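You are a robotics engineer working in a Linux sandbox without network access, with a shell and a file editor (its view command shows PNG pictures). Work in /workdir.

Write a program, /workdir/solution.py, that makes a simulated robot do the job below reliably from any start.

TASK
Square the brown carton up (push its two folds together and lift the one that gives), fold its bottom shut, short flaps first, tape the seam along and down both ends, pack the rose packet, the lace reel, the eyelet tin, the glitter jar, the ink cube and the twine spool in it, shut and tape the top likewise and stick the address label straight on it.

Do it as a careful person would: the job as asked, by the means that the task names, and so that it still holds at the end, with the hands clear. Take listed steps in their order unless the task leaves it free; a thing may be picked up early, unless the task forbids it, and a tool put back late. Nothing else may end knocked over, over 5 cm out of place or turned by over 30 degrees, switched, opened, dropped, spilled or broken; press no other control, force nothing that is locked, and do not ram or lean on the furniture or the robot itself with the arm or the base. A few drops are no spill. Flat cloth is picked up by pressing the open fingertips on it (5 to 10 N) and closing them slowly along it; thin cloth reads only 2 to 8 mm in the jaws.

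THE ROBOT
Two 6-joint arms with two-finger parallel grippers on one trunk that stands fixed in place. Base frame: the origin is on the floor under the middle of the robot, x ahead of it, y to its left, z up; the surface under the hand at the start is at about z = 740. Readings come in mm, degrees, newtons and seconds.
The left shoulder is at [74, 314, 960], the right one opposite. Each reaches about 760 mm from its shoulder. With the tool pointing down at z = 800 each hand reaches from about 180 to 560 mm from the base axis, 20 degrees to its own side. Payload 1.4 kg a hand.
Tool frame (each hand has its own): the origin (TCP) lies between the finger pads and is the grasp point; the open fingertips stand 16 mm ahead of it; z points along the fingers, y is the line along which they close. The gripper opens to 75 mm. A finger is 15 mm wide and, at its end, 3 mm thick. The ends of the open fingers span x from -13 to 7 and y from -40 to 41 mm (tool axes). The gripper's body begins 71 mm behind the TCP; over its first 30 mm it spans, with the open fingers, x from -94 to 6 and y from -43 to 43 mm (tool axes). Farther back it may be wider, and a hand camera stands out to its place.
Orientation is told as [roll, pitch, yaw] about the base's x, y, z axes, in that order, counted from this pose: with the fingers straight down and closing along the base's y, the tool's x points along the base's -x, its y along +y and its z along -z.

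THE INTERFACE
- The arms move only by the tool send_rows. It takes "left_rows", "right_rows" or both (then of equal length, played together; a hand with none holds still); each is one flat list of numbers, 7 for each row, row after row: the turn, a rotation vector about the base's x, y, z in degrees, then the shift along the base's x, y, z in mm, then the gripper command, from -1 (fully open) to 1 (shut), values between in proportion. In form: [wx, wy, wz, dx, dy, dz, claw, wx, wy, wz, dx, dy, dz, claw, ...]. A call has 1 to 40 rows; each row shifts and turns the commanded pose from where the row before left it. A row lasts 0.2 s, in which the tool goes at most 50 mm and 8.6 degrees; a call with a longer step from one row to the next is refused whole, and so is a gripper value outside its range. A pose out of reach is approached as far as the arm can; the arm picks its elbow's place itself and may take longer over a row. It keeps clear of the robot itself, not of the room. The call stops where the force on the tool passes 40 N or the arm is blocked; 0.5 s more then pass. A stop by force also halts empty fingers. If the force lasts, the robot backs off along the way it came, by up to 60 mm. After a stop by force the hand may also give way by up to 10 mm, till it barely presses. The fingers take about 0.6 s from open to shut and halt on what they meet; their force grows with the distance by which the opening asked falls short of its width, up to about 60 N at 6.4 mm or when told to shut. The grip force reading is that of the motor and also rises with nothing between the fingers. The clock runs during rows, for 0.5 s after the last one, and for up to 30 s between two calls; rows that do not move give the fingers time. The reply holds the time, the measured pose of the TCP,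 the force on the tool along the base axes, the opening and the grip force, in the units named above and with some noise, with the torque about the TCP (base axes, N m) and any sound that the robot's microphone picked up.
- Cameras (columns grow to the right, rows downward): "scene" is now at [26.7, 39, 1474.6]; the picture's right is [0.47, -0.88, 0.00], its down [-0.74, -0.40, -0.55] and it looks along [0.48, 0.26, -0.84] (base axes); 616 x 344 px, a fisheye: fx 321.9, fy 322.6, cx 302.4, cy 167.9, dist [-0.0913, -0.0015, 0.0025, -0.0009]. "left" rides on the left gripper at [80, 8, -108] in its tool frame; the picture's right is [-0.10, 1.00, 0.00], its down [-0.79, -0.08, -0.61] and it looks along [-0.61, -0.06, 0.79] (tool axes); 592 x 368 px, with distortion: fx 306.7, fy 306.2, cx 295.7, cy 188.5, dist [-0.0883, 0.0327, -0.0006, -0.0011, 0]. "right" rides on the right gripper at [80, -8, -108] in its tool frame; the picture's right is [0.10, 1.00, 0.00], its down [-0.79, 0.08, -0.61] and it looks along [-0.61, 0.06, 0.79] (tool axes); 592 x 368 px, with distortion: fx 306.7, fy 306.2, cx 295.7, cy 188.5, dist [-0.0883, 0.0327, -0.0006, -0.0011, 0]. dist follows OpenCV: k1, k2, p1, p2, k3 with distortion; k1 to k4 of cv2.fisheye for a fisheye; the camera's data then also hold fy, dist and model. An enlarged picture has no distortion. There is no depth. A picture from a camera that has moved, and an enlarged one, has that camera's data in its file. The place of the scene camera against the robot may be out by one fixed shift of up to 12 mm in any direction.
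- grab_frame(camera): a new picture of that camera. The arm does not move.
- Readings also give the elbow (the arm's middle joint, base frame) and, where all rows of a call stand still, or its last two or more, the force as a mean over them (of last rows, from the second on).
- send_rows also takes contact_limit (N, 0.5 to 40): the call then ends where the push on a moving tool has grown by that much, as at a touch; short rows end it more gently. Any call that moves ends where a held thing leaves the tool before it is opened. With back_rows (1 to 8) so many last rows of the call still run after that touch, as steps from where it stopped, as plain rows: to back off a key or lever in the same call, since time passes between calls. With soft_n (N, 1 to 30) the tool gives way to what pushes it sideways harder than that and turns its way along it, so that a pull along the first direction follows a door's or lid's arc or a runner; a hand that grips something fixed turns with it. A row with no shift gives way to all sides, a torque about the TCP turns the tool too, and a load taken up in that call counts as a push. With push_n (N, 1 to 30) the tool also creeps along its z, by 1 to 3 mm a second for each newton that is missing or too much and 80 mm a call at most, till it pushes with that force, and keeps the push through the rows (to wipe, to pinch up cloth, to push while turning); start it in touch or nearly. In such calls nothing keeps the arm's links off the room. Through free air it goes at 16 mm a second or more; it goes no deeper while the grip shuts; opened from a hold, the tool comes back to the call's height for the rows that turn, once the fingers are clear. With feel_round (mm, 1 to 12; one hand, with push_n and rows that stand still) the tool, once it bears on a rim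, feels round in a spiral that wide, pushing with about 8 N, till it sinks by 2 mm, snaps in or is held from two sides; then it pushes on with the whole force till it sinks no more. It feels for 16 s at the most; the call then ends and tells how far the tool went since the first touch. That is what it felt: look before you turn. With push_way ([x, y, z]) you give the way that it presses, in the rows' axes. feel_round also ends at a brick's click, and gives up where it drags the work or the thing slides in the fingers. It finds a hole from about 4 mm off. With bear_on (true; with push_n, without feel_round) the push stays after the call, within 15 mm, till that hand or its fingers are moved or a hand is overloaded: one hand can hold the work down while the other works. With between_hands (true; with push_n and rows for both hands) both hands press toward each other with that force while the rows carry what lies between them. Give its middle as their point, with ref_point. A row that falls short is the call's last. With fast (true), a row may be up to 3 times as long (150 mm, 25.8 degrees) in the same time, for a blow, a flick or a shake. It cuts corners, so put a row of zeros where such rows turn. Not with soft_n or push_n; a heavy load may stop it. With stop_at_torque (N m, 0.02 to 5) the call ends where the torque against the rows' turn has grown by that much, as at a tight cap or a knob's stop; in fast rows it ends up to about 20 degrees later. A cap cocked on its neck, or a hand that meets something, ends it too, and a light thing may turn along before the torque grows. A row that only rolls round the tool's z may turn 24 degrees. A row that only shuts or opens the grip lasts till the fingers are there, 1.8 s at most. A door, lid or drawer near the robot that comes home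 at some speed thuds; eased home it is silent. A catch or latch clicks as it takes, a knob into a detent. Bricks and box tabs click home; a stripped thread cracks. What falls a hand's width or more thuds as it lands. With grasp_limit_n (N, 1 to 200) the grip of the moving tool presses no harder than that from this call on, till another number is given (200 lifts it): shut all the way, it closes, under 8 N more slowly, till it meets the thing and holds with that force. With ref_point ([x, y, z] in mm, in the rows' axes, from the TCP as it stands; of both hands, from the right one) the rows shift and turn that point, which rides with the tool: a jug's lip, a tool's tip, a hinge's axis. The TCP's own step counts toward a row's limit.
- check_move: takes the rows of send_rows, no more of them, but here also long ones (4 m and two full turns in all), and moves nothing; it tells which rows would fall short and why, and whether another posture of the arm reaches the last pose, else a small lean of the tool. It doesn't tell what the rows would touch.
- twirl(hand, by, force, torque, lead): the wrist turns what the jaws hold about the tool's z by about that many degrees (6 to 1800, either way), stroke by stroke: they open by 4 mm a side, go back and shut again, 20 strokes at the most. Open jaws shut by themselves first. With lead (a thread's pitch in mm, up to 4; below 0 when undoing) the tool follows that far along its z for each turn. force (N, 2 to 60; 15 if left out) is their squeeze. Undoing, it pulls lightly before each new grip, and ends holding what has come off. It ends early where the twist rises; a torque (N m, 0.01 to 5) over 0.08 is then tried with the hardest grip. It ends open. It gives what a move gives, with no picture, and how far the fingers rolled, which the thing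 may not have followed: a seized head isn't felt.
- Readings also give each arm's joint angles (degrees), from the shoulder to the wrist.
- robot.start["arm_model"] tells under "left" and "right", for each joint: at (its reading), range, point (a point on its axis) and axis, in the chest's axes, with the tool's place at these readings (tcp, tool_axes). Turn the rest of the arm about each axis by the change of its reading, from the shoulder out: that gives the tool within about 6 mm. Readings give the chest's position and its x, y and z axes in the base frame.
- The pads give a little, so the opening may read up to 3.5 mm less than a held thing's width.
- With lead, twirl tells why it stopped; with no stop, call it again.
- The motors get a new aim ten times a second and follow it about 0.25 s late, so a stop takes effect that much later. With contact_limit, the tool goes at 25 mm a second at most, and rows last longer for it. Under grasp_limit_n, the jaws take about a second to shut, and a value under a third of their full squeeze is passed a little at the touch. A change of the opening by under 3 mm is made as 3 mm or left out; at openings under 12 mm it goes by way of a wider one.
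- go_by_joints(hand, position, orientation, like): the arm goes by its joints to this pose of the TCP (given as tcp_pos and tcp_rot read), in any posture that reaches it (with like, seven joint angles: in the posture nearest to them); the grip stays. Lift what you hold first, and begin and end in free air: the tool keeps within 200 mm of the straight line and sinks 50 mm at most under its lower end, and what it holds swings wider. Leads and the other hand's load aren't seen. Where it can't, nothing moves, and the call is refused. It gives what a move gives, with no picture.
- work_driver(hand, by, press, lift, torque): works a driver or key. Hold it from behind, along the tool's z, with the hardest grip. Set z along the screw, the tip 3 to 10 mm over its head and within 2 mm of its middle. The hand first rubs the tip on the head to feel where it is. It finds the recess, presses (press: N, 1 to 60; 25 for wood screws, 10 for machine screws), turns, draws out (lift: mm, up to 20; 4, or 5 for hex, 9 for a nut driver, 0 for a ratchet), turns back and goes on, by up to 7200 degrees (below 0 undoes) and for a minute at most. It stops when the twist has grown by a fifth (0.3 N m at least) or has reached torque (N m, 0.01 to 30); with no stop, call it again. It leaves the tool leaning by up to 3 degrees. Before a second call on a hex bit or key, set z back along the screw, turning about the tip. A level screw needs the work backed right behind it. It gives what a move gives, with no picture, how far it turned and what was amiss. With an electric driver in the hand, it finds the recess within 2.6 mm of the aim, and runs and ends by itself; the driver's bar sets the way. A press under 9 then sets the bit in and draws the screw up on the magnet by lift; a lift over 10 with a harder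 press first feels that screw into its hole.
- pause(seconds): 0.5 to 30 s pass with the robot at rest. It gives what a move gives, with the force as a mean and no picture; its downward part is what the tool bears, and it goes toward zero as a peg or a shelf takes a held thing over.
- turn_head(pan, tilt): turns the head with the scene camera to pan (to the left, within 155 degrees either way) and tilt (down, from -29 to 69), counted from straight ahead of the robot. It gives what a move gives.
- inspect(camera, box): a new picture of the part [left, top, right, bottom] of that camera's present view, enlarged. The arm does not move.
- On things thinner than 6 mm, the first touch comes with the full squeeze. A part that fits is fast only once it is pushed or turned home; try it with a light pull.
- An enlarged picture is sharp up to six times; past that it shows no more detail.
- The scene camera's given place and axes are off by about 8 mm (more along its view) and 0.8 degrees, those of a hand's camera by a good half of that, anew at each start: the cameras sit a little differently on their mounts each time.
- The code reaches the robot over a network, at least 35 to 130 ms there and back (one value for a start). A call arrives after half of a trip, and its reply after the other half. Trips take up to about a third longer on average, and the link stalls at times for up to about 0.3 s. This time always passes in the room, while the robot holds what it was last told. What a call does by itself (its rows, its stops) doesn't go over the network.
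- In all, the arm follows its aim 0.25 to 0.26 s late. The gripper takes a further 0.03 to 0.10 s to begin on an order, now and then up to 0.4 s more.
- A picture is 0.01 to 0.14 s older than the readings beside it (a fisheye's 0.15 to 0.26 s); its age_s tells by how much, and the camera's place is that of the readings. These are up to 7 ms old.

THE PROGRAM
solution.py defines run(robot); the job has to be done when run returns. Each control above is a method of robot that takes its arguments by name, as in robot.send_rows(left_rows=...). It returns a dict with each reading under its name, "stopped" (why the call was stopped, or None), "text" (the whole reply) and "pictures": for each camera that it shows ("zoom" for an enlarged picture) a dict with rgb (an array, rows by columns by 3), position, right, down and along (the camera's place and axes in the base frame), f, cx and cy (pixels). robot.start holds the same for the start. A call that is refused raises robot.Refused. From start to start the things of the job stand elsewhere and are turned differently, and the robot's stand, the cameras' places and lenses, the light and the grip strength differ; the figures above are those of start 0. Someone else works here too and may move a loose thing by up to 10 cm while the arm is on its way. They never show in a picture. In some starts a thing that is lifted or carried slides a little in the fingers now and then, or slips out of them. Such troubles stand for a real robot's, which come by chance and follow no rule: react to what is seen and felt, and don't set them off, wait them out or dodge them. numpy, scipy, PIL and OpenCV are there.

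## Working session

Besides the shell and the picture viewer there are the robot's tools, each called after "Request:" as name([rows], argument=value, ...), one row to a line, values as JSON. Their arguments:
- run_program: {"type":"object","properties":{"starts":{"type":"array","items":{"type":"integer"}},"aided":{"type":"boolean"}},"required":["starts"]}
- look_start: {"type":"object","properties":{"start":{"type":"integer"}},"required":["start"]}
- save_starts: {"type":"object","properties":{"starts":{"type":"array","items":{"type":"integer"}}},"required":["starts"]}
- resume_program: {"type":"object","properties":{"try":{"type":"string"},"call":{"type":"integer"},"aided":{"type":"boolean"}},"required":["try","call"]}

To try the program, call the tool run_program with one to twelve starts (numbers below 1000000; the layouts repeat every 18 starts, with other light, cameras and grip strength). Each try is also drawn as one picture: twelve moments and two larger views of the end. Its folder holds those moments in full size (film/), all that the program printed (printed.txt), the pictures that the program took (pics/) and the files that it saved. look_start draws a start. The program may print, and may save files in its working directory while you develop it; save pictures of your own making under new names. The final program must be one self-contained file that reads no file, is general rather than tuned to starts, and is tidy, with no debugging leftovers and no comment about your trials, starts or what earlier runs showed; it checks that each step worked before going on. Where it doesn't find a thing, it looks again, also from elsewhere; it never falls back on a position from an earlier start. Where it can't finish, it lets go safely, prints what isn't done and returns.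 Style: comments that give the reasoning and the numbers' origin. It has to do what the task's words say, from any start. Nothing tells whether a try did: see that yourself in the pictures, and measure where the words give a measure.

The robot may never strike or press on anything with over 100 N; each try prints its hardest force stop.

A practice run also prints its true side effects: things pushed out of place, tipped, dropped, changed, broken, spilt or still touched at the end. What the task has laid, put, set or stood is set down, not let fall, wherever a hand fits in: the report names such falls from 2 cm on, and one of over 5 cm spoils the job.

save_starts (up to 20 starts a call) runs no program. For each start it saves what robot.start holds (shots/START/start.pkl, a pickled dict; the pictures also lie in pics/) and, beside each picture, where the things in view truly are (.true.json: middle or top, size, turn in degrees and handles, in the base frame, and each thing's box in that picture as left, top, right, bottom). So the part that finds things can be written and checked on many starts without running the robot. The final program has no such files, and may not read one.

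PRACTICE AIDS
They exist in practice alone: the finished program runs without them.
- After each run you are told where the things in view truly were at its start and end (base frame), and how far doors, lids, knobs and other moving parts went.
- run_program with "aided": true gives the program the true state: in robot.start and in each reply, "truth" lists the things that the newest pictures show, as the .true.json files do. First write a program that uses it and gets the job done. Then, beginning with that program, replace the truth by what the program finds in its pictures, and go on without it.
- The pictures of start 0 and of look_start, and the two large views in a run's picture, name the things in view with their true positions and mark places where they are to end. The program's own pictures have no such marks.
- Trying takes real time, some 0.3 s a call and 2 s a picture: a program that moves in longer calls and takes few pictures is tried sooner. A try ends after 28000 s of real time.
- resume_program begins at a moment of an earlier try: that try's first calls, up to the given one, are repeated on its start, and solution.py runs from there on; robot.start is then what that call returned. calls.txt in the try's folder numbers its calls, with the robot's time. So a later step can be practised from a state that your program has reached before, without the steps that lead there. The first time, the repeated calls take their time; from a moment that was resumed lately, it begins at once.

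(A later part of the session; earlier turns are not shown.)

```bash
cd /workdir; cat src/10_flat.py src/11_fold.py
```

```text
# ---------------------------------------------------------------- making room, squaring up

WORK_X = 395.0                        # nearer, the base plate is in the tape gun's way


class Squaring(Handling):
    """Brings the flat carton to where both hands work well, and squares it up there."""

    def choose_places(self):
        """As near and as far right as may be, for the things to be packed lie on the left."""
        for y in range(-30, 101, 10):
            # The left hand needs 25 mm of table in front of the carton, and room from the base
            # plate; the balls that stand for the hand reach some 20 mm too far that way.
            for x in np.arange(max(390, self.rig.terrain.near_edge + 162), 480, 3):
                place = Place(vec(x, y, 0), -90)
                if self.left.room(self.pin(place, -14, TABLE).pushing(-5 * EZ)) > -12:
                    break
            fold = np.array([self.fold(place, angle) + v * place.v for angle in (0, 15, 30) for v in range(-140, 141, 20)])
            aims = [self.under_fold(place, 0, -25, 36), self.under_fold(place, 16, 20, 52)]
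            if (min(block.distance(fold).min() for block in self.gun.blocks() + self.label.blocks()) > 15
                    and self.rig.terrain.distance(fold).min() > 5
                    and self.fits(self.right, aims, FULL_OPEN, ["carton"] + [item.name for item in self.items]) > 4):
                break
        self.flat_place = place
        self.work = vec(WORK_X, np.clip(y - 40, -45, 20), 0)

    def flat_footprint(self, place):
        return Block(place(WIDTH / 2, 0, TABLE), place.axes, ((LENGTH + WIDTH) / 2 + 12, FLAP + 62, 50))

    def keep_out(self):
        """Where the flat carton will slide, the left hand will stop it, and the carton will stand."""
        start, end = self.carton.place, self.flat_place
        way = [Place(start.centre + share * (end.centre - start.centre), start.yaw + share * (end.yaw - start.yaw))
               for share in np.linspace(0, 1, 5)]
        return [*map(self.flat_footprint, way), Block(end(-150, 30, TABLE), end.axes, (65, 65, 50)),
                Block(at_height(self.work, TABLE) - 400 * EY, np.eye(3), (400, 565, 50))]

    def in_the_way(self, blocks):
        return sorted((item for item in self.items
                       if min(block.distance(item.place(0, 0, TABLE)) for block in blocks) < item.radius - 4),
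                      key=lambda item: item.place.centre[1])

    def make_room(self):
        """Moves the things that are in the way; the far ones may have to wait for the carton's move."""
        self.choose_places()
        for _ in range(2):
            for item in self.in_the_way(self.keep_out()):
                self.move_aside(item, self.keep_out())
        left_over = self.in_the_way(self.keep_out()[1:5])
        if left_over:
            raise Trouble(f"the {left_over[0].name} cannot be got out of the carton's way")
        self.slide_flat_carton()
        for item in self.in_the_way(self.keep_out()):
            if not self.move_aside(item, self.keep_out()):
                raise Trouble(f"the {item.name} cannot be got out of the way")

    def see_flat_carton(self):
        """Locates the flat carton with the scene camera."""
        eyes = self.eyes
        self.rig.park()
        place = eyes.find_flat_carton()
        view = eyes.take(around=[place(u, v, TABLE) for u in (-150, 320) for v in (-165, 165)])
        values = np.zeros(3)
        for reach in (25, 10, 4):
            edges = eyes.flat_edges(view, place.moved(values), reach)
            if len(edges[0]) < 40:
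                raise Trouble("the flat carton's edges do not show")
            values = fit(lambda v: outline_misses(view, place.moved(v), edges), values, vec(30, 30, 6), reach / 3)
        self.note_carton(self.carton.but(place=place.moved(values)))
        return self.carton.place

    def slide_flat_carton(self):
        arm, goal = self.right, self.flat_place
        spots = [(WIDTH / 2 + 25, v, TABLE + 13) for v in (-70, 0)]
        for _ in range(4):
            place = self.see_flat_carton()
            beyond, aside, _ = place.centre - goal.centre
            if -5 < beyond < 14 and abs(aside) < 10 and place.off(goal)[1] < 4:
                return
            plan = self.plan_drag(arm, "carton", place, goal, spots, lambda yaw: FULL_OPEN)
            if plan is None:
                break
            self.rig.travel(arm, self.pressing(place, *plan[0]).back(70), FULL_OPEN)
            self.drag(arm, place, goal, plan[0], 8)
        raise Trouble("the flat carton could not be slid into place")

    def fold(self, place, angle):
        """The middle of the right fold, with the tube opened by an angle."""
        return place(LENGTH / 2 + (WIDTH + 2) * cos(angle), 0, TABLE + BOARD + WIDTH * sin(angle))

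    def at_other_fold(self, aim, place, angle, force):
        """An aim that pushes the right fold at the left one; any higher would only tip the tube."""
        fold = self.fold(place, angle)
        return aim.pushing(force * unit(place(-LENGTH / 2, 0, TABLE) - fold), fold - 15 * place.v)

    def under_fold(self, place, angle, depth, lean, force=0):
        """The right hand's lower finger, reaching `depth` past the right fold as that rises by `angle`."""
        axes = leaning(-place.u, lean, -place.v)
        point = self.fold(place, angle) - 15 * place.v + axes @ vec(0, -3, depth)
        point[2] = max(point[2], TABLE + 3)
        return self.at_other_fold(finger_aim(point, axes, -1), place, angle, force)

    def back_lean(self, angle):
        """The fold sticks to a finger's back as long as that faces the left fold to within 15 degrees."""
        return np.interp(angle, (8, 22, 48, 76, 101, 135), (24, 18, 9, 0, -9, -22))

    def behind_fold(self, place, angle, force=0, depth=19):
        """The shut right hand with the right fold on a finger's back, `depth` from the tip.

        The back slopes by 20 degrees, up to a ledge 77 mm from the tip.
        """
        axes = leaning(-place.u, self.back_lean(angle), -place.v)
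        tip = self.fold(place, angle) - 25 * place.v + axes @ vec(0, -min(2 + 0.37 * depth, 25), depth)
        return self.at_other_fold(Aim(tip, axes), place, angle, force)

    def at_left_fold(self, place, u, lean, z=TABLE + 6):
        return Aim(place(u, -10, z), leaning(place.u, lean, -place.v))

    def pin(self, place, depth, z):
        """The left hand's lower finger, `depth` in from the near edge of the left short flap."""
        return finger_aim(place(35, depth - SHORT_WALL / 2 - FLAP, z + 1), leaning(place.v, 36, -place.u), -1)

    def pin_lower_layer(self):
        """Sets a left fingertip on the lower long flap, which sticks out 3.5 mm from the short one above."""
        rig, arm, place = self.rig, self.left, self.carton.place
        rig.travel(arm, self.pin(place, -14, TABLE + 75), FULL_OPEN)
        rig.move(arm, self.pin(place, -14, TABLE + 5), step=15)
        table = TABLE + rig.bear(arm, self.pin(place, -14, TABLE), -5 * EZ)[2]
        for further in (0, 4, 8):
            # The tip goes into the gap between the layers, till it nudges the carton, and then down.
            rig.move(arm, arm.aim.slack(), self.pin(place, further - 9, table + 5.5), step=3)
            rig.settle(arm)
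            rig.move(arm, self.pin(place, further + 5, table + 5.5), self.pin(place, further + 7, table + BOARD), step=2)
            if rig.bear(arm, arm.aim.shifted(1.5 * place.v), -14 * EZ)[2] > -1.7:
                return
        rig.lift_off(arm, 70 * EZ)
        raise Trouble("the finger does not get on the carton's lower layer")

    def prime(self):
        """Pushing the folds together only jams a tube that lies dead flat, so the right fold is
        first lifted a little while the lower layer is pinned.  The creases keep a third of that."""
        rig, left, right = self.rig, self.left, self.right
        place = self.carton.place
        beside = self.under_fold(place, 0, 0, 36).shifted(10 * place.u)
        rig.travel(right, beside.shifted(70 * EZ), FULL_OPEN)
        rig.move(right, beside.shifted(3 * EZ), step=15)
        beside = beside.shifted(rig.bear(right, beside.shifted(-2 * EZ), -4 * EZ)[2] * EZ)
        rig.move(right, beside.shifted(2 * EZ), step=3)
        self.pin_lower_layer()
        self.mark("pinned")
        rig.move(right, beside.shifted(-6 * place.u))
        rig.settle(right)
        lifting = [self.under_fold(place, *at).pushing(2 * (EZ - place.u)) for at in ((6, 14, 36), (14, 20, 40), (16, 22, 52))]
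        rig.move(right, beside.shifted(-19 * place.u), *lifting, step=4)
        rig.wait(3)
        self.mark("primed")
        rig.follow({left: [left.aim.slack().shifted(shift) for shift in (4 * EZ, 14 * EZ - 10 * place.v)],
                    right: [right.aim.slack()]}, step=3)
        rig.shift(left, 70 * EZ - 6 * place.v, step=25)
        self.note_carton(self.carton.but(corner=15))

    def stop_left_fold(self):
        """The left hand's shut fingers stand on the table against the left fold."""
        rig, arm, place = self.rig, self.left, self.carton.place
        rig.travel(arm, self.at_left_fold(place, -138, 25, TABLE + 100), 0)
        rig.move(arm, self.at_left_fold(place, -138, 25, TABLE + 5), step=12)
        rig.settle(arm)
        rig.move(arm, self.at_left_fold(place, -124, 25, TABLE + 5).pushing(place.u), step=4)
        rig.bear(arm, self.at_left_fold(place, -124, 25, TABLE + 1), -10 * EZ)
        self.mark("stop")

    def squeeze(self, aim):
        """Takes the right hand to an aim while the left one braces; tells how far short it stays."""
        stop, u = self.left.aim, self.carton.place.u
        braced = stop.slack().pushing(0.7 * norm(aim.force) * u - 10 * EZ)
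        self.rig.follow({self.right: [aim], self.left: [braced]}, step=5, rest=1)
        self.mark("push")
        return self.right.lag @ u

    def push_ajar(self):
        """The first push is the hardest, and the fold would slide up a bare finger.  So it is taken
        into the corner between finger and palm.  Still flat, the tube stops the hand 15 mm short."""
        rig, place = self.rig, self.carton.place
        scoop = [self.under_fold(place, *at) for at in ((4, 8, 36), (12, 20, 42), (22, 45, 55), (32, 60, 54))]
        rig.move(self.right, *scoop[2:], step=6)
        if all(self.squeeze(self.under_fold(place, 37, 84, 51, force)) > 3 for force in (5, 10, 16, 24)):
            raise Trouble("the carton does not open")
        # The jaws take no wider angle.  Held there for a while, the tube comes to rest at 8 degrees.
        rig.wait(8)
        self.squeeze(scoop[3])
        rig.move(self.right, *scoop[2::-1], scoop[0].shifted(25 * place.u + 5 * EZ), step=5)
        self.right.jaws = 0
        rig.move(self.right, self.behind_fold(place, 8).shifted(25 * place.u + 20 * EZ), step=6)
        self.note_carton(self.carton.but(corner=8))

    def push_square(self):
        """The shut right hand carries the right fold up its arc.  Returns the place as that hand felt it."""
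        felt, corner = self.carton.place, self.carton.corner
        self.rig.move(self.right, self.behind_fold(felt, corner).shifted(12 * felt.u), step=6)
        for _ in range(2):
            felt = Place(felt(self.squeeze(self.behind_fold(felt, corner, 5)), 0, 0), felt.yaw)
        for angle in (14, 22, 34, 48, 62, 76):
            # A hand that meets nothing swings 20 mm past its aim.
            if angle > corner and self.squeeze(self.behind_fold(felt, angle, 7)) < -15 and corner < 15:
                raise Trouble("the carton's fold slipped off the finger")
        return felt

    def over_bend(self, felt):
        """Let go at 90 degrees, the tube falls back to 30.  Bent to its limit of 135, it keeps 90."""
        rig, left, right, start = self.rig, self.left, self.right, self.carton.place
        slide = max((self.flat_place(83, 0, 0) - start.centre) @ start.u, 0)

        def slid(place, angle):
            return Place(place(slide * max(cos(angle) / cos(119), 0), 0, 0), place.yaw)

        def pressing(angle, force):
            place = slid(felt, 119)
            aim = self.behind_fold(place, angle, force / 5, depth=74 + 18 * sin(self.back_lean(angle)))
            return aim.pushing(-force * EZ, self.fold(place, angle))

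        # The left hand slides the lower wall along, while the right one holds the upper wall back.
        for angle, lean in ((84, 30), (92, 37), (101, 45), (110, 52), (119, 58)):
            sliding = self.at_left_fold(slid(start, angle), -124 + 12 * cos(angle), lean, TABLE + 12)
            rig.follow({right: [self.behind_fold(slid(felt, angle), angle, 5, depth=(angle - 40) / 2)],
                        left: [sliding.pushing(4 * start.u)]}, step=6)
        self.mark("bent")
        # The ledge comes down on the upper wall; from then on the table's grip holds the lower one.
        rig.move(right, self.behind_fold(slid(felt, 119), 119, 5, depth=62), pressing(123, 8), step=5)
        place = slid(start, 119)
        rig.move(left, left.aim.slack().shifted(-30 * place.u + 4 * EZ), step=6)
        rig.move(left, self.at_left_fold(place, -236, 58, TABLE + 70), self.at_left_fold(place, -336, 30, TABLE + 180), step=25)
        self.mark("alone")
        rig.move(right, pressing(129, 9), pressing(135, 10), step=5)
        rig.wait(12)
        self.mark("held")
        rig.move(right, *[pressing(angle, 0) for angle in (130, 118, 106)], pressing(100, 0).shifted(12 * EZ), step=6)
        rig.shift(right, 35 * EZ + 25 * place.u, step=6)
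        self.mark("freed")
        rig.move(right, Aim(right.aim.tip + 90 * EZ + 40 * place.u, leaning(place.v, 20)), step=25)
        self.note_carton(self.carton.but(place=place, corner=93))

    def square_up(self):
        """Opens the lying tube to a right angle, from flat or from wherever a failed go has left it."""
        if self.carton.corner < 7:
            self.slide_flat_carton()
            self.prime()
            self.stop_left_fold()
            self.push_ajar()
        else:
            self.stop_left_fold()
            place = self.carton.place
            self.rig.travel(self.right, self.behind_fold(place, self.carton.corner).shifted(25 * place.u + 40 * EZ), 0)
        self.over_bend(self.push_square())
        corner = self.see_carton(["corner"]).corner
        if not 82 < corner < 102:
            raise Trouble(f"the carton's corner rests at {corner:.0f} degrees")

    def see_carton(self, loose=(), guesses=None, park=True):
        """Locates the carton with the scene camera, near its last place and then farther off.

        `loose` names the angles that are in doubt; after a mishap it may look like any of `guesses`.
        """
        guesses = guesses or [self.carton]
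        if park:
            self.rig.park()
        corners = np.array([plate.centre + plate.axes @ (plate.half * (a, b, 0)) for guess in guesses
                            for plate in guess.plates() for a in (-1, 1) for b in (-1, 1)])
        for reach, twist in ((25, 10), (115, 30), (170, 90)):
            margin = (reach + 15 + twist / 2) * (EX + EY)
            view = self.eyes.take(around=np.r_[corners + margin, corners - margin])
            share, carton = max((self.eyes.fit_carton(view, guess, loose, reach, twist) for guess in guesses),
                                key=lambda pair: pair[0])
            if share > (0.6 if reach > 25 else 0.75):           # of its outline that shows where it should
                self.note_carton(carton)
                moved = min(guess.place.off(carton.place)[0] for guess in guesses)
                return self.see_carton(loose, park=False) if reach > 25 and moved > 10 else carton
        raise Trouble("the carton does not look as it should")

    def mark(self, word):
        pass


# ------------------------------------------------------------- standing up, folding flaps

PINCH = 20                            # N on the board


class Folding(Squaring):
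    """Stands the carton up, turns it and folds its upper flaps.

    A hand can only push a flap sideways, for the far flap is out of reach from behind.  So the
    short flaps are folded with the carton crosswise, and the long ones after a quarter turn.
    """

    def pinch(self, aim, depth):
        """Takes a flap with the left hand."""
        rig, arm = self.rig, self.left
        rig.travel(arm, aim.back(depth), 48)
        rig.move(arm, aim.back(depth / 2))
        rig.settle(arm, within=1.5)
        rig.move(arm, aim)
        if not 1.5 < rig.grip(arm, 0, PINCH) < 6:
            self.unpinch(-depth * aim.axes[:, 2])
            raise Trouble("the fingers missed the carton's flap")

    def unpinch(self, retreat):
        self.rig.grip(self.left, 45)
        self.rig.shift(self.left, retreat)

    def stand_up(self):
        """Lifts the lying tube by its upper bottom flap and sets it on end, bottom up."""
        place, corner = self.carton.place, self.carton.corner
        middle = place(WIDTH / 2 * cos(corner), 0, TABLE + BOARD + WIDTH / 2)
        tip = place(20 + WIDTH * cos(corner), -110, TABLE + WIDTH * sin(corner) + 1.5 * BOARD)
        flat = tool_axes(place.v * cos(50) + place.u * sin(50), -place.u)      # in the flap's plane

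        def carrying(tipped, share, lift):
            rotation = turn(EZ, share * (-90 - place.yaw)) @ turn(-place.u, tipped)
            height = TABLE + (LONG_WALL / 2 + FLAP) * sin(tipped) + (WIDTH / 2 + BOARD) * cos(tipped) + lift
            centre = at_height(middle + share * (self.work - middle), height)
            return Aim(centre + rotation @ (tip - middle), rotation @ flat).pushing(1.1 * EZ, centre)

        # The hand cannot lie level here, so it bends the flap up till the tube follows.
        self.pinch(Aim(tip, turn(-place.u, 18) @ flat), 52)
        self.mark("pinched")
        stages = ((14, 0, 6), (25, 0.3, 15), (45, 0.7, 22), (65, 1, 22), (85, 1, 20), (90, 1, 15))
        self.rig.move(self.left, *[carrying(*stage) for stage in stages], step=12)
        self.rig.move(self.left, carrying(90, 1, 1).slack(), step=4)
        self.unpinch(42 * EZ + 50 * EY)
        self.note_carton(Carton(Place(self.work, -90), corner=corner))
        self.see_carton(["corner"])

    def erect(self):
        if self.carton.corner > 7:                              # not the first go
            place = self.carton.place if self.carton.lying else self.flat_place
            self.see_carton(["corner"], [Carton(Place(self.work, -90))]
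                            + [Carton(place, lying=True, corner=corner) for corner in (3, 20, 40, 65, 90)])
        if self.carton.lying and self.carton.corner < 82:
            self.square_up()
        if self.carton.lying:
            self.stand_up()

    def on_flap(self, outward, hinge, radius, angle, lean, camera_side, force, away=0):
        """A shut hand on a flap that is folded in by `angle`, `radius` from its hinge."""
        along, normal = EZ * cos(angle) - outward * sin(angle), outward * cos(angle) + EZ * sin(angle)
        tip = hinge + radius * along + (4 + away) * normal
        return Aim(tip, leaning(-outward, lean, camera_side)).pushing(-force * normal)

    def on_shorts(self, angles, away=0):
        carton, paths = self.carton, {}
        for arm in self.rig.arms:
            outward = carton.place.u * arm.side * np.sign(carton.place.u[1])
            hinge = carton.place(0, 0, carton.middle + SHORT_WALL / 2) + outward * (LENGTH + BOARD) / 2
            # The hand rights itself to stay off the rim, but leans enough to clear the other hand.
            paths[arm] = [self.on_flap(outward, hinge, 62, angle, np.interp(angle, (0, 90, 130, 150, 170), (55, 35, 30, 22, 12)),
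                                       outward, 0 if away else np.interp(angle, (0, 60), (0, 3.5)),
                                       away + np.interp(angle, (100, 140), (0, 3))) for angle in angles]
        return paths

    def fold_shorts(self, deepest):
        """A crease keeps about 0.6 of the angle it was held at, so the flaps go far into the box."""
        rig = self.rig
        self.see_carton()
        for arm, (aim,) in self.on_shorts([0], 40).items():
            rig.travel(arm, aim, 0)
        rig.follow(self.on_shorts([0, 15, 30, 45, 60, 75, 90, 105, 120, 135, 147, deepest]), step=7)
        rig.wait(10)
        self.mark("shorts")
        rig.follow(self.on_shorts([147, 135, 120, 105, 90]), step=10)
        rig.follow(self.on_shorts([80, 60], 25), step=12)
        self.note_carton(self.carton.but(short=(92, 92)))

    def bring(self, yaw, centre, lift):
        """Takes the standing carton to a place, crosswise (yaw 90) or lengthwise (180).

        It is held by the long flap that is on the far side in the one, on the left in the other.
        """
        end = Place(centre, yaw)

        def holding(share, up):
            place = Place(start.centre + share * (end.centre - start.centre), start.yaw + share * (end.yaw - start.yaw))
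            return Aim(place(20, -(WIDTH + BOARD) / 2, self.carton.rim + FLAP - 24 + up), leaning(-place.u, 50))

        for _ in range(3):
            seen = self.see_carton().place
            start = Place(seen.centre, 135 + wrap(seen.yaw - 135, 180))
            distance, twist = start.off(end)
            if distance < 14 and twist < 6:
                return
            self.pinch(holding(0, 0), 75)
            self.rig.move(self.left, *[holding(share, lift) for share in np.linspace(0, 1, 7)], step=12)
            self.rig.move(self.left, holding(1, 0), step=4)
            self.unpinch(42 * EZ + 50 * end.u)
            self.note_carton(self.carton.but(place=Place(end.centre, seen.yaw + end.yaw - start.yaw)))
        raise Trouble("the carton does not stay where it is put")

    def seam(self):
        """The carton's place with u pointing away from the robot."""
        return Place(self.carton.place.centre, wrap(self.carton.place.yaw, 180))

    def on_longs(self, angles, away=0):
        place, paths = self.seam(), {}
        for arm in self.rig.arms:
            outward = place.v * arm.side
            hinge = place(0, arm.side * (WIDTH + BOARD) / 2, self.carton.rim)
            paths[arm] = [self.on_flap(outward, hinge, 55, angle, np.interp(angle, (0, 90), (55, 40)), -place.u,
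                                       0 if away else np.interp(angle, (0, 60, 80, 90), (0, 4, 6, 10)), away) for angle in angles]
        return paths

    def astride(self, across, above, force=0):
        """The left hand with one open finger on each long flap, near the robot's end of the seam."""
        place = self.seam()
        axes = leaning(heading(place.yaw - 35), 35)
        return Aim(place(-70, across, self.carton.top + 3 + above) + 3 * axes[:, 0], axes).pushing(-force * EZ)

    def fold_longs(self):
        """The long flaps spring back, so the left hand ends up holding both.  False if they jam."""
        rig, left, right = self.rig, self.left, self.right
        for arm, (aim,) in self.on_longs([0], 40).items():
            rig.travel(arm, aim, 0)
        rig.follow(self.on_longs([0, 15, 30, 45, 60, 70, 80, 90]), step=6, rest=2)
        self.mark("longs")
        if max(arm.lag[2] for arm in rig.arms) > 7:
            rig.follow(self.on_longs([70, 45, 20], 15))
            return False
        rig.wait(3)
        rig.move(left, *self.on_longs([75, 60])[left], *self.on_longs([50], 35)[left], step=10)
        left.jaws = FULL_OPEN
        rig.move(left, self.astride(8, 80), step=20)
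        rig.move(left, self.astride(8, 35), self.astride(0, 1), self.astride(0, 0, 14), step=5, rest=1)
        self.mark("astride")
        self.note_carton(self.carton.but(long=(90, 90), short=(90, 90)))
        rig.move(right, right.aim.slack().shifted(25 * EZ - 10 * self.seam().v), step=6)
        rig.shift(right, 40 * EZ - 120 * self.seam().v, step=25)
        return True
```

```bash
cd /workdir; cat src/12_tape.py src/14_label.py src/15_job.py
```

```text
# --------------------------------------------------------------------------------- taping

# In the gun's frame (u from the handle to the roller, v to the blade's side, z up as it lies).
ROLLER, ROLLER_RADIUS = vec(234, -33, 0), 12.5
GUN_MIDDLE, GUN_WEIGHT = vec(125, 10, -5), 4.8
GUN_BALLS = vec((-45, 0, 0, 18), (0, 0, 0, 18), (55, 30, 0, 30), (127, 28, 0, 56), (185, -15, 0, 38), (228, -22, 0, 36))
HANDLE_HEIGHT = TABLE + 29


class GunGrip:
    """How the right hand holds the gun's handle: `along` it, and leaning toward the roller."""

    def __init__(self, along, lean, camera_side):
        self.camera_side = camera_side
        self.axes = tool_axes(vec(sin(lean), 0, -cos(lean)), camera_side * EX)
        self.tip = along * EX + TIP_AHEAD * self.axes[:, 2]

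    def at(self, origin, axes, borne=1):
        aim = Aim(origin + axes @ self.tip, axes @ self.axes)
        return aim.pushing(borne * GUN_WEIGHT * EZ, origin + axes @ GUN_MIDDLE)

    def lying(self, place, lift=0, borne=0):
        return self.at(place(0, 0, HANDLE_HEIGHT + lift), place.axes, borne)

    def rolling(self, roller, axes, force=ZERO):
        return self.at(roller - axes @ ROLLER, axes).pushing(force, roller)

    def gun_in(self, pose):
        """The gun's origin and axes, given the hand's pose."""
        axes = pose.axes @ self.axes.T
        return pose.tip - axes @ self.tip, axes

    def cargo(self):
        return np.c_[(GUN_BALLS[:, :3] - self.tip) @ self.axes, GUN_BALLS[:, 3]]


# Taping needs the camera toward the roller, and for that the gun has to lie turned to the left.
# As it lies at first it takes another grip, more upright the nearer it is to the base plate.
TAPING_GRIP = GunGrip(40, 22, 1)
CARRYING_GRIPS = [GunGrip(30, lean, -1) for lean in (25, 12, 0, -10, 35)]


class Taping(Folding):
    """Handles the tape gun.  It is drawn toward the robot, nose down."""

    gun_home = gun_rest = None        # where it belongs, and where it waits between the seams
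    passes = 0                        # over the seam in hand

    def gun_ease(self, grip, place):
        return self.fits(self.right, [grip.lying(place), grip.lying(place, 90), grip.lying(place, 45, 1)], 56, [self.gun.name])

    def carrying_grip(self, *places):
        return max(CARRYING_GRIPS, key=lambda grip: min(12, *(self.gun_ease(grip, place) for place in places)))

    def choose_gun_rest(self, carrying):
        """A free place beside the work where both grips reach the gun."""
        terrain, rated = self.rig.terrain, []
        for x, y, yaw in grid(np.arange(250, 400, 15), np.arange(-500, -360, 15), (55, 65, 75)).reshape(-1, 3):
            place = Place(vec(x, y, 0), yaw)
            centres = place(0, 0, TABLE + 10) + GUN_BALLS[:, :3] @ place.axes.T
            room = min((terrain.distance(centres) - GUN_BALLS[:, 3]).min(),
                       (norm((centres - self.work)[:, :2]) - GUN_BALLS[:, 3]).min() - 150,     # the turning carton
                       terrain.read(terrain.to_edge, centres[3:]).min() - 25)
            if room > 3:
                rated.append((min(room, 15, *(self.gun_ease(grip, place) for grip in (carrying, TAPING_GRIP)))
                              - norm(place.centre - vec(300, -410, 0)) / 50 - abs(yaw - 65) / 10, place))
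        rating, place = max(rated, key=lambda pair: pair[0], default=(-9, None))
        if rating < -2:
            raise Trouble("there is no room to lay the tape gun ready")
        return place

    def take_gun(self, grip):
        rig, arm, gun = self.rig, self.right, self.gun
        # The fingers hide the gun from the hand's camera unless the hand stands off to that side.
        for _ in range(3):
            rig.travel(arm, grip.lying(gun.place, 135).shifted(70 * grip.camera_side * gun.place.u + 20 * gun.place.v), FULL_OPEN)
            self.look("over")
            if self.still_there(arm, gun):
                break
        if self.gun_ease(grip, gun.place) < -3:
            raise Trouble("the tape gun has been moved out of this grip's reach")
        arm.jaws = 56
        rig.move(arm, grip.lying(gun.place, 80), grip.lying(gun.place, 40), step=20)
        rig.settle(arm, within=1)
        rig.move(arm, grip.lying(gun.place))
        rig.settle(arm, within=1.5)
        if not 18 < rig.grip(arm, 0) < 26:
            rig.grip(arm, 56)
            raise Trouble("the fingers missed the tape gun's handle")
        rig.move(arm, grip.lying(gun.place, 3, 1), grip.lying(gun.place, 60, 1), step=8, rest=1)
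        arm.take(grip.cargo(), functools.partial(self.lay_gun, grip, gun.place))
        rig.obstacles[gun.name] = []

    def lay_gun(self, grip, place):
        rig, arm = self.rig, self.right
        rig.travel(arm, grip.lying(place, 60, 1))
        rig.move(arm, grip.lying(place, 12, 1))
        rig.settle(arm, within=1.5)
        rig.move(arm, grip.lying(place, 0, 1), grip.lying(place), step=3)
        rig.grip(arm, 56)
        arm.release()
        rig.move(arm, grip.lying(place, 90), step=20)
        self.note(self.gun, place)

    def lay_gun_ready(self):
        self.look_for(self.gun)
        if self.gun_home and self.gun.place.off(self.gun_rest)[0] < 25 and self.gun_ease(TAPING_GRIP, self.gun.place) > 2:
            return
        grip = self.carrying_grip(self.gun.place)
        self.gun_rest = self.choose_gun_rest(grip)
        self.take_gun(grip)
        self.gun_home = self.gun_home or self.gun.place
        self.lay_gun(grip, self.gun_rest)
        self.look_for(self.gun)

    def return_gun(self):
        self.look_for(self.gun)
        grip = self.carrying_grip(self.gun.place, self.gun_home)
        self.take_gun(grip)
        self.lay_gun(grip, self.gun_home)
        self.look_for(self.gun)
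        distance, twist = self.gun.place.off(self.gun_home)
        if distance > 25 or twist > 10:
            raise Trouble("the tape gun is not back in its place")

    def tape_shut(self):
        """Folds the long flaps and tapes them; False if they jam on the short ones."""
        rig, grip = self.rig, TAPING_GRIP
        self.lay_gun_ready()
        self.see_carton(["long"])
        if not self.fold_longs():
            return False
        self.take_gun(grip)
        rips, self.passes = rig.heard("rip"), self.passes + 1
        self.tape_seam(grip)
        self.lay_gun(grip, self.gun_rest)
        self.see_carton()
        # New tape rips off its roll audibly every 20 mm: 12 times along the seam, 3 down each end.
        if self.taped_share() < 0.9 or (self.passes == 1 and rig.heard("rip") - rips < 18):
            raise Trouble("the tape did not take hold all the way")
        self.passes = 0
        return True

    def taped_share(self):
        """On how much of the upper seam the scene camera sees tape, which is yellower than the flaps."""
        place = self.seam()
        points = place.centre + grid(np.arange(-108, 109, 9), (-8, 8, -60, 60), [self.carton.top])[:, :, 0] @ place.axes.T
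        view = self.eyes.take(around=[place(u, v, self.carton.top) for u in (-140, 140) for v in (-110, 110)])
        yellow = self.eyes.hues(view, sample(view.rgb, view.pixels(points)))[..., 1]
        return np.mean(yellow[:, :2].min(1) - np.median(yellow[:, 2:]) > 0.17)

    def look(self, word):
        pass

    def beside_tape(self, above, force=0):
        """The shut left hand on the left long flap, clear of the gun."""
        place = self.seam()
        return Aim(place(-40, 60, self.carton.top + 3 + above), leaning(-place.v, 46, -place.u)).pushing(-force * EZ)

    def tape_seam(self, grip):
        rig, left, right, place = self.rig, self.left, self.right, self.seam()
        wall, top = LENGTH / 2 + BOARD + ROLLER_RADIUS, ROLLER_RADIUS
        rolling = 9 if self.passes == 1 else 12     # N on the roller; tape takes hold from about 6 N
        drift = np.zeros((2, 3))      # a shift and a turn that keep the roller on its track

        def roll(u, z, slope, force=(0, 0), step=4):
            roller, push = place(u, 0, self.carton.top + z), force[0] * place.u + force[1] * EZ
            axes = spin(drift[1]) @ place.axes @ turn(EY, slope) @ turn(EX, 90)
            rig.follow({right: [grip.rolling(roller + drift[0], axes, push)],
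                        left: [hold.pushing(-0.7 * force[0] * place.u)]}, step=step)
            origin, axes = grip.gun_in(right.pose)
            missing = roller - origin - axes @ ROLLER
            drift[0] = np.clip(drift[0] + 0.5 * (missing - push * (missing @ push) / (push @ push + 1e-9)), -12, 12)
            drift[1] = np.clip(drift[1] + 0.5 * np.degrees(np.cross(axes[:, 2], -place.v)), -5, 5)
            self.rolled(grip, u, z, slope, force, drift.ravel())

        hold = left.aim.pushing(-6 * EZ)
        rig.travel(right, grip.rolling(place(120, -130, self.carton.top + 40), place.axes @ turn(EY, 66) @ turn(EX, 90)))
        for u, z, slope in ((135, 36, 70), (160, 10, 73), (152, -54, 75)):
            roll(u, z, slope, step=15)
        roll(wall, -54, 75, (-3, 0))
        for z in (-54, -46, -36, -26, -14):
            roll(wall, z, 75, (-rolling, 0))
        # The end walls jut out under the flaps, and a roller that cuts a corner gets caught there.
        roll(wall, -12, 75, (-1, 0))
        roll(wall + 3, 18, 73, step=6)
        roll(106, 20, 72, step=6)
        roll(106, top, 72, (0, -4))
        for u in (104, 90, 76, 62):
            roll(u, top, 72, (0, -rolling))
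        self.mark("half")
        # The tape holds the flaps now, and the left hand makes way.
        rig.lift_off(left, 20 * EZ + 12 * place.v)
        left.jaws = 0
        rig.move(left, left.aim.shifted(50 * place.v), self.beside_tape(20), self.beside_tape(6), step=10)
        rig.bear(left, self.beside_tape(0), -20 * EZ)
        hold = left.aim
        for u in np.linspace(48, -108, 12):
            roll(u, top, np.interp(u, (-108, 60), (40, 72)), (0, -rolling), 5)
        roll(-112, top, 40, (0, -1))
        roll(-wall - 4, 14, 40, step=6)
        roll(-wall - 10, -18, 40, step=6)
        roll(-wall, -17, 40, (3, 0))
        for z in (-14, -22, -32, -42, -52):
            roll(-wall, z, 42, (rolling, 0))
        self.mark("near")
        # Raising the handle brings the blade down on the tape.
        for slope in (48, 54, 60):
            roll(-wall, -52, slope, (5, 0))
        for u, z in ((-150, -50), (-165, -20), (-165, 40)):
            roll(u, z, 62, step=8)
        rig.lift_off(left, 60 * EZ + 40 * place.v)
        self.mark("taped")

    def rolled(self, *a):
        pass


# ------------------------------------------------------------------------------ the label

class Labelling(Packing):
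    """Sticks the label where the instruction card shows it: lengthwise, midway along one flap."""

    def take_label(self):
        """Pinches the 22 mm that jut out of the feeder, and peels the rest off."""
        rig, arm = self.rig, self.right
        self.look_for(self.label)
        feeder = self.feeder()
        aim = Aim(feeder(-45, 0, TABLE + self.label.height), leaning(feeder.u, 65, -feeder.v))
        rig.travel(arm, aim.shifted(12 * EZ - 50 * feeder.u), 30)
        rig.move(arm, aim.shifted(-20 * feeder.u))
        rig.settle(arm)
        rig.move(arm, aim, step=5)
        rig.settle(arm, within=1.2)
        rig.grip(arm, 0, PINCH)
        self.mark("label")
        rig.move(arm, aim.shifted(15 * EZ), aim.shifted(50 * EZ - 10 * feeder.u), step=4)
        rig.move(arm, aim.shifted(130 * EZ - 70 * feeder.u))
        arm.take(vec((0, 0, 35, 42), (0, 20, 80, 45)))
        rig.obstacles[self.label.name] = []
        if arm.width < 0.2:
            arm.release()
            raise Trouble("the fingers missed the label")

    def lay_label(self):
        """The drooping far edge sticks first; the hand then swings down round it and slips out."""
        rig, arm, place = self.rig, self.right, self.seam()

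        def at(u, above):
            return Aim(place(u, -43, self.carton.top + above), leaning(place.u, 62, -place.v))

        rig.travel(arm, at(-15, 125))
        rig.move(arm, at(-15, 85))
        rig.settle(arm)
        rig.move(arm, at(-19, 64), at(-29, 45), at(-37, 25), at(-42, 9), step=3)
        arm.jaws = 12
        arm.release()
        rig.move(arm, at(-42, 14), rest=5)
        rig.move(arm, at(-55, 13), at(-75, 14), step=3)
        rig.move(arm, at(-110, 70))

    def label_on_carton(self):
        place, top = self.see_carton().place, self.carton.top
        view = self.eyes.take(around=[place(u, v, top) for u in (-140, 140) for v in (-110, 110)])
        return self.eyes.find(view, self.label, place.centre, 80, base=top - self.label.height)

    def stick_label(self):
        rig, arm = self.rig, self.right
        if not self.label_on_carton():
            if not len(arm.cargo) or arm.width < 0.2:
                self.take_label()
            self.lay_label()
        found = self.label_on_carton()
        if not found:
            raise Trouble("the label is not on the carton")
        place = Place(found.centre, wrap(found.yaw, 180))
        # Dabs, for wiping would drag the carton along.
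        dabs = [self.pressing(place, (u, 0, self.carton.top), 0, 15) for u in np.linspace(46, -46, 5)]
        rig.travel(arm, dabs[0].shifted(60 * EZ), 44)
        for aim in dabs:
            rig.move(arm, aim.shifted(8 * EZ))
            rig.bear(arm, aim, -10 * EZ)
            self.mark("dab")
            rig.lift_off(arm, 10 * EZ)
        rig.shift(arm, 50 * EZ)
        askew = abs(wrap(place.yaw - self.carton.place.yaw, 180))
        if askew > 5:
            print(f"The label sits {askew:.0f} degrees askew.")


# -------------------------------------------------------------------------------- the job

class Job(Labelling):
    """Puts the steps in order.  Each begins with a look, so it can be tried again."""

    def shut_and_tape(self, centre, lift):
        for deepest in (158, 163, 166):
            self.attempt(self.bring, 90, self.carton.place.centre, lift)
            self.attempt(self.fold_shorts, deepest)
            self.attempt(self.bring, 180, centre, lift)
            if self.attempt(self.tape_shut):
                return
        raise Trouble("the long flaps jam on the short ones")

    def turn_upright(self):
        self.attempt(self.turn_over)
        # Nearer than for taping, so that the hand reaches into it upright.
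        self.attempt(self.bring, 90, vec(max(345, self.rig.terrain.near_edge + 65), max(self.work[1], -25), 0), 16)

    def steps(self):
        attempt = self.attempt
        return [("finding the things", lambda: (attempt(self.calibrate), attempt(self.survey))),
                ("making room", lambda: attempt(self.make_room)),
                ("squaring the carton up", lambda: attempt(self.erect, tries=4)),
                ("shutting and taping the bottom", lambda: self.shut_and_tape(self.work, 16)),
                ("turning the carton over", self.turn_upright),
                *[(f"packing the {name}", lambda name=name: attempt(self.pack, name)) for name in PLACES],
                # Filled, it is slid, not lifted; farther left, the gun gets down its lower near end.
                ("shutting and taping the top", lambda: self.shut_and_tape(vec(WORK_X + 12, 28, 0), 2)),
                ("putting the tape gun back", lambda: attempt(self.return_gun)),
                ("sticking the label on", lambda: attempt(self.stick_label))]


def run(robot):
    job = Job(robot)
    steps = job.steps()
    try:
        while steps:
            steps[0][1]()
            steps.pop(0)
        job.rig.park()
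        print("The carton is packed, taped and labelled.")
    except Trouble as trouble:
        print(f"Giving up: {trouble}.  Not done: {', '.join(name for name, _ in steps)}.")
```

```bash
cd /workdir; cat dev2/mk.py dev2/stage.py dev2/s1.py dev2/off.py dev2/p1.py dev2/lg dev2/ed.py; ls; ls runs 2>/dev/null | tail -20
```

```text
#!/usr/bin/env python3
"mk.py STAGES.py [last] [run checkpoint]: joins src and the harness into solution.py"
import sys,glob,base64,zlib,re,pickle,py_compile
a=sys.argv[1:]; src=''.join(open(f).read() for f in sorted(glob.glob('/workdir/src/[0-9]*.py')))
top=re.findall(r'^class (\w+)',src,re.M)[-1]; state=''
if len(a)>3:
    raw=open(f'/workdir/runs/{a[2]}/k_{a[3]}.pkl','rb').read(); state=base64.b64encode(zlib.compress(raw)).decode(); print('resume',a[2],'call',dict(pickle.loads(raw)[1])['n'])
d='/workdir/dev2/'
open('/workdir/solution.py','w').write(src+open(d+'spy.py').read()+f'TOP={top}\nLAST={a[1] if len(a)>1 else None!r}\nSTATE={state!r}\nFIRST={a[4] if len(a)>4 else None!r}\n'+open(d+'stage.py').read()+open(d+'s1.py').read()+(open(d+a[0]).read() if a[0]!='s1.py' else ''))
py_compile.compile('/workdir/solution.py',doraise=True)
TRIES=2
ABBR=lambda n:''.join(w[0] for w in n.split()[2:])
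_follow=Rig.follow
def follow(s,paths,**k):
    try: return _follow(s,paths,**k)
    finally:
        if VERBOSE[0]: log('    f',s.robot.n,*[f'{a.name[0]} {a.aim.tip} F{a.aim.force} lag{a.lag} read{vec(*s.reply[a.name+"_wrist_force"]).round()} w{a.width}' for a in paths],*s.sounds[follow.n:]); follow.n=len(s.sounds)
follow.n=0; Rig.follow=follow; VERBOSE=[False]
def loud(f):
    def g(j):
        VERBOSE[0]=True
        try: f(j)
        finally: VERBOSE[0]=False
    return g
class Dev(TOP):
    pics=0
    def mark(s,word):
        spy=s.rig.robot
        if not spy.truth: log('  @',word,spy.n); return
        r=spy.grab_frame(camera='scene'); cv2.imwrite(f'm{spy.n:03d}_{word}.png',r['pictures']['scene']['rgb'][...,::-1]); c=spy.now.get('brown carton')
        log('  @',word,spy.n,'t%.0f'%spy.clock,*((c['centre'],c['yaw'],c['tilt']) if c else ()),*['%s=%g'%(ABBR(k),t['now']) for k,t in spy.now.items() if k.startswith('brown carton') and 'now' in t and abs(t['now'])>2 and k[13:]!='back wall'],
            *[f'| {a.name[0]} {a.lag} F{vec(*s.rig.reply[a.name+"_wrist_force"]).round()} w{a.width}' for a in s.rig.arms if np.abs(a.joints-PARKED).max()>6])
    def see_flat_carton(s):
        p=super().see_flat_carton(); log('  flat',p.centre[:2],round(p.yaw,1),s.rig.robot.now.get('brown carton',{}).get('centre')); return p
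    def see_carton(s,*a,**k):
        expected=s.carton
        try: c=super().see_carton(*a,**k)
        finally:
            if hasattr(s.eyes,'seen'):
                v,px,good=s.eyes.seen; im=v.rgb.copy()
                for p,g in zip(px,good): cv2.circle(im,(int(p[0]+.5),int(p[1]+.5)),1,(0,255,255) if g else (255,0,0),-1)
                cv2.imwrite(f'c{s.rig.robot.n:03d}.png',im[...,::-1]); pickle.dump(freeze(dict(view=v,expected=expected,a=a,hues=s.eyes.table_hues,q=[x.reading for x in s.rig.arms])),open(f'c{s.rig.robot.n:03d}.pkl','wb')); del s.eyes.seen
        log('  see',s.rig.robot.n,c.place.centre[:2],'%.1f corner %.1f'%(c.place.yaw,c.corner),vec(*c.short),vec(*c.long),'on end'*c.on_end,'score %.2f'%s.eyes.score,'off %.0f %.0f'%expected.place.off(c.place)); s.mark('seen'); return c
    def pick(s,g):
        ok=super().pick(g); log('  pick',g.thing.name,g.arm.name,g.pitch,ok,g.arm.width,'score %.2f'%s.eyes.score,s.rig.robot.n); return ok
    def attempt(s,step,*a,**k):
        r=super().attempt(step,*a,tries=TRIES); log(' ok',step.__name__,s.rig.robot.n,'t%.0f'%s.rig.robot.clock); return r
    def withdraw(s):
        log(*[l.strip()[19:60] for l in traceback.format_exc().splitlines() if l.startswith('  File')][1:]); s.mark('trouble'); super().withdraw()
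    def still_there(s,arm,thing):
        old=thing.place; ok=super().still_there(arm,thing)
        if not ok or thing is s.gun: log('  still',thing.name,ok,'score %.2f'%s.eyes.score,'off %.0f %.0f'%old.off(thing.place))
        return ok
    def survey(s):
        super().survey(); pickle.dump(freeze(s.view),open('survey.pkl','wb'))
    def taped_share(s):
        r=super().taped_share(); log('  tape share %.2f'%r,'rips',s.rig.heard('rip')); return r
    def put(s,g,p): super().put(g,p); log('  put',p.centre[:2])
    def drag(s,arm,a,b,*k): log('  drag',a.centre[:2],round(a.yaw,1),b.centre[:2],round(b.yaw,1),k); loud(lambda j:TOP.drag(s,arm,a,b,*k))(s)
def print(*a): log('PRINT',*a)
def checkpoint(job,name):
    drop=lambda d,*k:{a:b for a,b in d.items() if a not in k}
    e=drop(vars(job.eyes),'seen'); e['latest']={}
    S=dict(job=drop(vars(job),'views','view'),rig=drop(vars(job.rig),'reply'),eyes=e,arms=[vars(a) for a in job.rig.arms],n=job.rig.robot.n,name=name,truth=job.rig.robot.truth)
    pickle.dump(freeze(S),open(f'k_{name}.pkl','wb')); log('==',name,'call',S['n'],'t%.0f'%job.rig.robot.clock)
def play(robot,stages):
    spy=Spy(robot); job=Dev(spy); t0=time.time(); first=0; stages=stages(job)
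    if STATE:
        import zlib; D=restore(job,pickle.loads(zlib.decompress(base64.b64decode(STATE)))); spy.n=D['n']; first=[k for k,_ in stages].index(FIRST) if FIRST else [k for k,_ in stages].index(D['name'])+1
    try:
        for name,f in stages[first:]:
            f(job); checkpoint(job,name)
            if name==LAST: break
    except Exception: log('\n'.join([l[:200] for l in traceback.format_exc().splitlines() if l.startswith('  File') or not l.startswith(' ')][-6:])); job.mark('fail'); checkpoint(job,'fail')
    log('real %.0f'%(time.time()-t0))
def _look(s,word):
    v=s.eyes.take(s.right); n=s.rig.robot.n; cv2.imwrite(f'h{n:03d}_{word}.png',v.rgb[...,::-1]); t=s.rig.robot.now.get('red tape gun')
    pickle.dump(freeze(dict(view=v,pose=s.right.pose,gun=t,hues=s.eyes.table_hues)),open(f'h{n:03d}.pkl','wb'))
    log('  look',word,n,'lag',s.right.lag,'w',s.right.width,*((t['centre'],t['handles'],t['yaw'],t['tilt']) if t else ()))
def _rolled(s,grip,u,z,e,F,drift):
    O,G=grip.gun_in(s.right.pose); p=s.seam(); d=(O+G@ROLLER-p(0,0,s.carton.top))@p.axes; r=s.rig
    log('   %3d %6.1f %5.1f %2d %-8s-> u %6.1f v %4.1f z %5.1f e %4.1f'%(r.robot.n,u,z,e,F,*d,np.degrees(np.arcsin(-G[2,0]))),drift,'L',s.left.lag.round(),*[l.split('heard')[1] for l in r.sounds[_rolled.n:]]); _rolled.n=len(r.sounds)
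_rolled.n=0; Dev.look=_look; Dev.rolled=_rolled
def _packed(s,thing):
    v=s.eyes.take(s.left); n=s.rig.robot.n; cv2.imwrite(f'p{n:03d}.png',v.rgb[...,::-1]); box=s.crosswise(); T=s.rig.robot.now
    pickle.dump(freeze(dict(view=v,box=box,truth=T,hues=s.eyes.table_hues)),open(f'p{n:03d}.pkl','wb'))
    c=T.get('brown carton inside'); 
    if c: o=Place(vec(*(c.get('centre') or c.get('top'))),-90+wrap(c['yaw']+90,180)); log('  packed',thing.name,n,*[f"| {i.name} {(vec(*T[i.name]['centre'])-o(0,0,FLOOR+i.height/2))@o.axes} {T[i.name]['tilt']}" for i in s.items if i.name in T and norm((T[i.name]['centre']-o.centre)[:2])<130])
Dev.packed=_packed
NAMES=['find','room','square','bottom','over','reel','tin','packet','jar','spool','cube','top','gun','label']
def show(j):
    j.rig.park(); c=j.carton; v=j.eyes.take(around=[c.place(a,b,z) for a in(-170,170) for b in(-130,130) for z in (TABLE,c.top)]); cv2.imwrite(f'z{j.rig.robot.n:03d}.png',v.rgb[...,::-1])
def run(robot):
    play(robot,lambda j:[(n,lambda j,f=f:f()) for n,(_,f) in zip(NAMES,j.steps())]+[('show',show)]+MORE)
MORE=[]
exec(open('/workdir/dev2/lib.py').read())
_src=open('/workdir/dev2/spy.py').read().replace("_out = open('out.txt', 'w')","_out=sys.stdout"); exec(_src)
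def load(path,n=0):
    class R: start=pickle.load(open(f'/workdir/shots/{n%18}/start.pkl','rb'))
    rig=Rig(R); eyes=(Eyes if 'Eyes' in globals() else Cameras)(rig)
    D=thaw(pickle.load(open(path,'rb')),{'left':rig.left,'right':rig.right,'@rig':rig,'@eyes':eyes,'@spy':R})
    return rig,eyes,D
def ring(place):
    o,n=flat_outline(); return place.centre+((o+n*25)*[1,1,0]+TABLE*EZ)@place.axes.T
NAMES=['rose packet','lace reel','eyelet tin','glitter jar','ink cube','twine spool']
def truth_map(t,place):
    "maps true xy/yaw into my frame, given the carton in both"
    d=place.yaw-t['yaw']; return lambda o,key='centre': Place(place.centre+turn(EZ,d)@(at_height(np.ravel(o[key]),0)-at_height(t['centre'],0)),o.get('yaw',0)+d)
def loadjob(path,n=0,cls=None):
    class R: start=pickle.load(open(f'/workdir/shots/{n%18}/start.pkl','rb'))
    job=(cls or globals().get('Job') or Setup)(R); D=restore(job,pickle.load(open(path,'rb'))); return job,D
exec(open('/workdir/dev2/off.py').read())
def surveyed(n,cls):
    k=sorted(glob.glob(f'/workdir/runs/*_start{n}/k_find.pkl'))
    if k and os.path.exists(os.path.dirname(k[-1])+'/survey.pkl'):
        job,D=loadjob(k[-1],n,cls); S=thaw(pickle.load(open(os.path.dirname(k[-1])+'/survey.pkl','rb')),{})
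        job.rig.park=lambda *a:None; job.eyes.survey=lambda:S; job.survey(); return job
    f=glob.glob(f'/workdir/runs/05[45]_start{n}/D.pkl')
    if f: job,D=loadjob(f[0],n,cls); S=job.view; S.arm=None
    else:
        rig,eyes,D=load(f'/workdir/dev2/S/S{n}.pkl',n); job=cls(rig.robot); eyes=job.eyes; eyes.corrected=lambda v:v; eyes.latest['scene']=D['whole']
        eyes.learn_table([D['whole']],grid(np.arange(300,620,10),np.arange(-500,360,10),[TABLE]).reshape(-1,3)); S=eyes.stitch(D['tiles'],(170,-820),(830,570)); job.carton=Carton(D['place'],True,2)
    for a in job.rig.arms: a.reading=PARKED.copy(); a.aim=None; a.aim=a.pose
    job.rig.park=lambda *a:None; job.eyes.survey=lambda:S; job.note_carton(job.carton); job.survey(); return job
class Fake(Squaring):
    def pick(s,g): s.ev.append('%s:%s%d'%(g.thing.name[-3:],g.arm.name[0],g.pitch)); return True
    def put(s,g,p): s.note(g.thing,p)
    def still_there(s,*a): return True
    def look_for(s,t): pass
    def drag(s,arm,a,b,plan,f):
        s.ev.append('DRAG%s%d(%.0f,%.0f)'%(arm.name[0],plan[2],*a.off(b)))
        if f>6: s.note_carton(s.carton.but(place=b))
    def see_flat_carton(s): return s.carton.place
def draw(job):
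    k=2.2; xs,ys=np.arange(800,150,-k),np.arange(600,-500,-k); im=job.eyes.plan_view(job.view,xs,ys).copy(); P=lambda p:(int((600-p[1])/k),int((800-p[0])/k))
    def box(b,c): cv2.polylines(im,[np.array([P(b.centre+b.axes@(b.half*(a,d,0))) for a,d in((-1,-1),(1,-1),(1,1),(-1,1))])],True,c,1)
    for b in job.keep_out()[4:]: box(b,(255,0,0))
    for t in job.items:
        for b in t.blocks(): box(b,(0,0,255))
        cv2.putText(im,t.name[-3:],P(t.place.centre+[0,25,0]),0,.4,(255,255,255))
    return im
if __name__=='__main__':
    ims=[]
    for n in map(int,sys.argv[1:]):
        job=surveyed(n,Fake); job.ev=[]; job.rig.travel=lambda *a:None; t=time.time()
        try: job.make_room()
        except Trouble as e: job.ev.append(str(e))
        later=[(i.name[-3:],[g.pitch for g in job.grasps(job.left,i,i.place)][:1]) for i in job.items]
        print(n,job.flat_place.centre[:2],job.work[1].round(),' '.join(job.ev),'%.0fs'%(time.time()-t),' '.join(f'{a}{b}' for a,b in later),flush=True); ims.append(text(draw(job),str(n)))
    mont(ims,3)
#!/bin/bash
grep -v "^    f \|^   [ 0-9][0-9][0-9] \|@ push\|@ seen" /workdir/runs/$1/out.txt | cut -c1-${2:-190}
def sub(f,a,b,n=1):
    f=f if '/' in f else '/workdir/src/'+f
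    s=open(f).read(); assert s.count(a)>=1,(f,a[:60]); open(f,'w').write(s.replace(a,b) if n==0 else s.replace(a,b,n))
def cut(f,a,z,b):
    "replace from a up to (not including) z"
    f=f if '/' in f else '/workdir/src/'+f
    s=open(f).read(); i=s.index(a); j=s.index(z,i+1) if z else len(s); open(f,'w').write(s[:i]+b+s[j:])
__pycache__
dev
dev2
pics
runs
shots
solution.py
src
start0
070_start0
071_start0
072_start0
073_start1
073_start7
074_start1
074_start7
075_start1
075_start7
076_start7
077_start7
078_start7
079_start7
080_start1
080_start2
081_start3
081_start4
082_start3
083_start3
084_start3
```

```bash
cd /workdir/dev2; nproc; free -g | head -2; ./mk.py s1.py cube 081_start3 bottom; cat spy.py | head -70
```

```text
2
               total        used        free      shared  buff/cache   available
Mem:               3           0           3           0           0           3
resume 081_start3 call 327


# ---- dev harness
import pickle, builtins, time, base64, traceback, json
np.set_printoptions(precision=1, suppress=True, linewidth=200)
_out = open('out.txt', 'w')
def log(*a): builtins.print(*a, file=_out, flush=True)
class Spy:
    def __init__(s, robot, n=0):
        s.robot, s.n, s.start, s.Refused = robot, n, robot.start, robot.Refused
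        s.truth, s.clock, s.now = {}, robot.start.get('clock', 0), {}; s.note(robot.start)
    def note(s, r):
        if r.get('truth'):
            s.now = {t['name']: t for t in r['truth']}; s.truth.update(s.now)
        s.clock = r.get('clock', s.clock)
        for l in r.get('text', '').split('\n'):
            if 'out of reach' in l: log('   !', s.n, l[:160])
        if r.get('stopped'): log('   ! stopped', s.n, str(r['stopped'])[:100])
    def __getattr__(s, name):
        f = getattr(s.robot, name)
        def call(**k):
            s.n += 1; r = f(**k); s.note(r); return r
        return call
def freeze(o):
    if isinstance(o, Spy): return ('@spy',)
    if isinstance(o, Arm): return ('@arm', o.name)
    if isinstance(o, Rig): return ('@rig',)
    if type(o).__name__ in ('Cameras', 'Eyes', 'TrueEyes'): return ('@eyes',)
    if isinstance(o, functools.partial): return None
    if isinstance(o, dict): return ('@dict', [(freeze(k), freeze(v)) for k, v in o.items()])
    if isinstance(o, (list, tuple)): return ('@list' if isinstance(o, list) else '@tuple', [freeze(v) for v in o])
    if hasattr(o, '__dict__') and type(o).__name__ in globals(): return ('@obj', type(o).__name__, freeze(vars(o)))
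    return o
def thaw(o, refs):
    if not isinstance(o, tuple): return o
    if o[0] == '@dict': return {thaw(k, refs): thaw(v, refs) for k, v in o[1]}
    if o[0] == '@list': return [thaw(v, refs) for v in o[1]]
    if o[0] == '@tuple': return tuple(thaw(v, refs) for v in o[1])
    if o[0] == '@obj':
        x = object.__new__(globals()[o[1]]); vars(x).update(thaw(o[2], refs)); return x
    return refs[o[-1]]
def restore(job, frozen):
    rig=job.rig; D=thaw(frozen,{'left':rig.left,'right':rig.right,'@rig':rig,'@eyes':job.eyes,'@spy':rig.robot})
    fresh={t.name:t for t in things_of_the_job()}
    for t in D['job']['items']+[D['job']['gun'],D['job']['label']]: p=t.place; vars(t).update(vars(fresh[t.name])); t.place=p
    vars(job).update(D['job']); vars(rig).update(D['rig']); vars(job.eyes).update(D['eyes'])
    for a,v in zip(rig.arms,D['arms']): vars(a).update(v)
    return D
```

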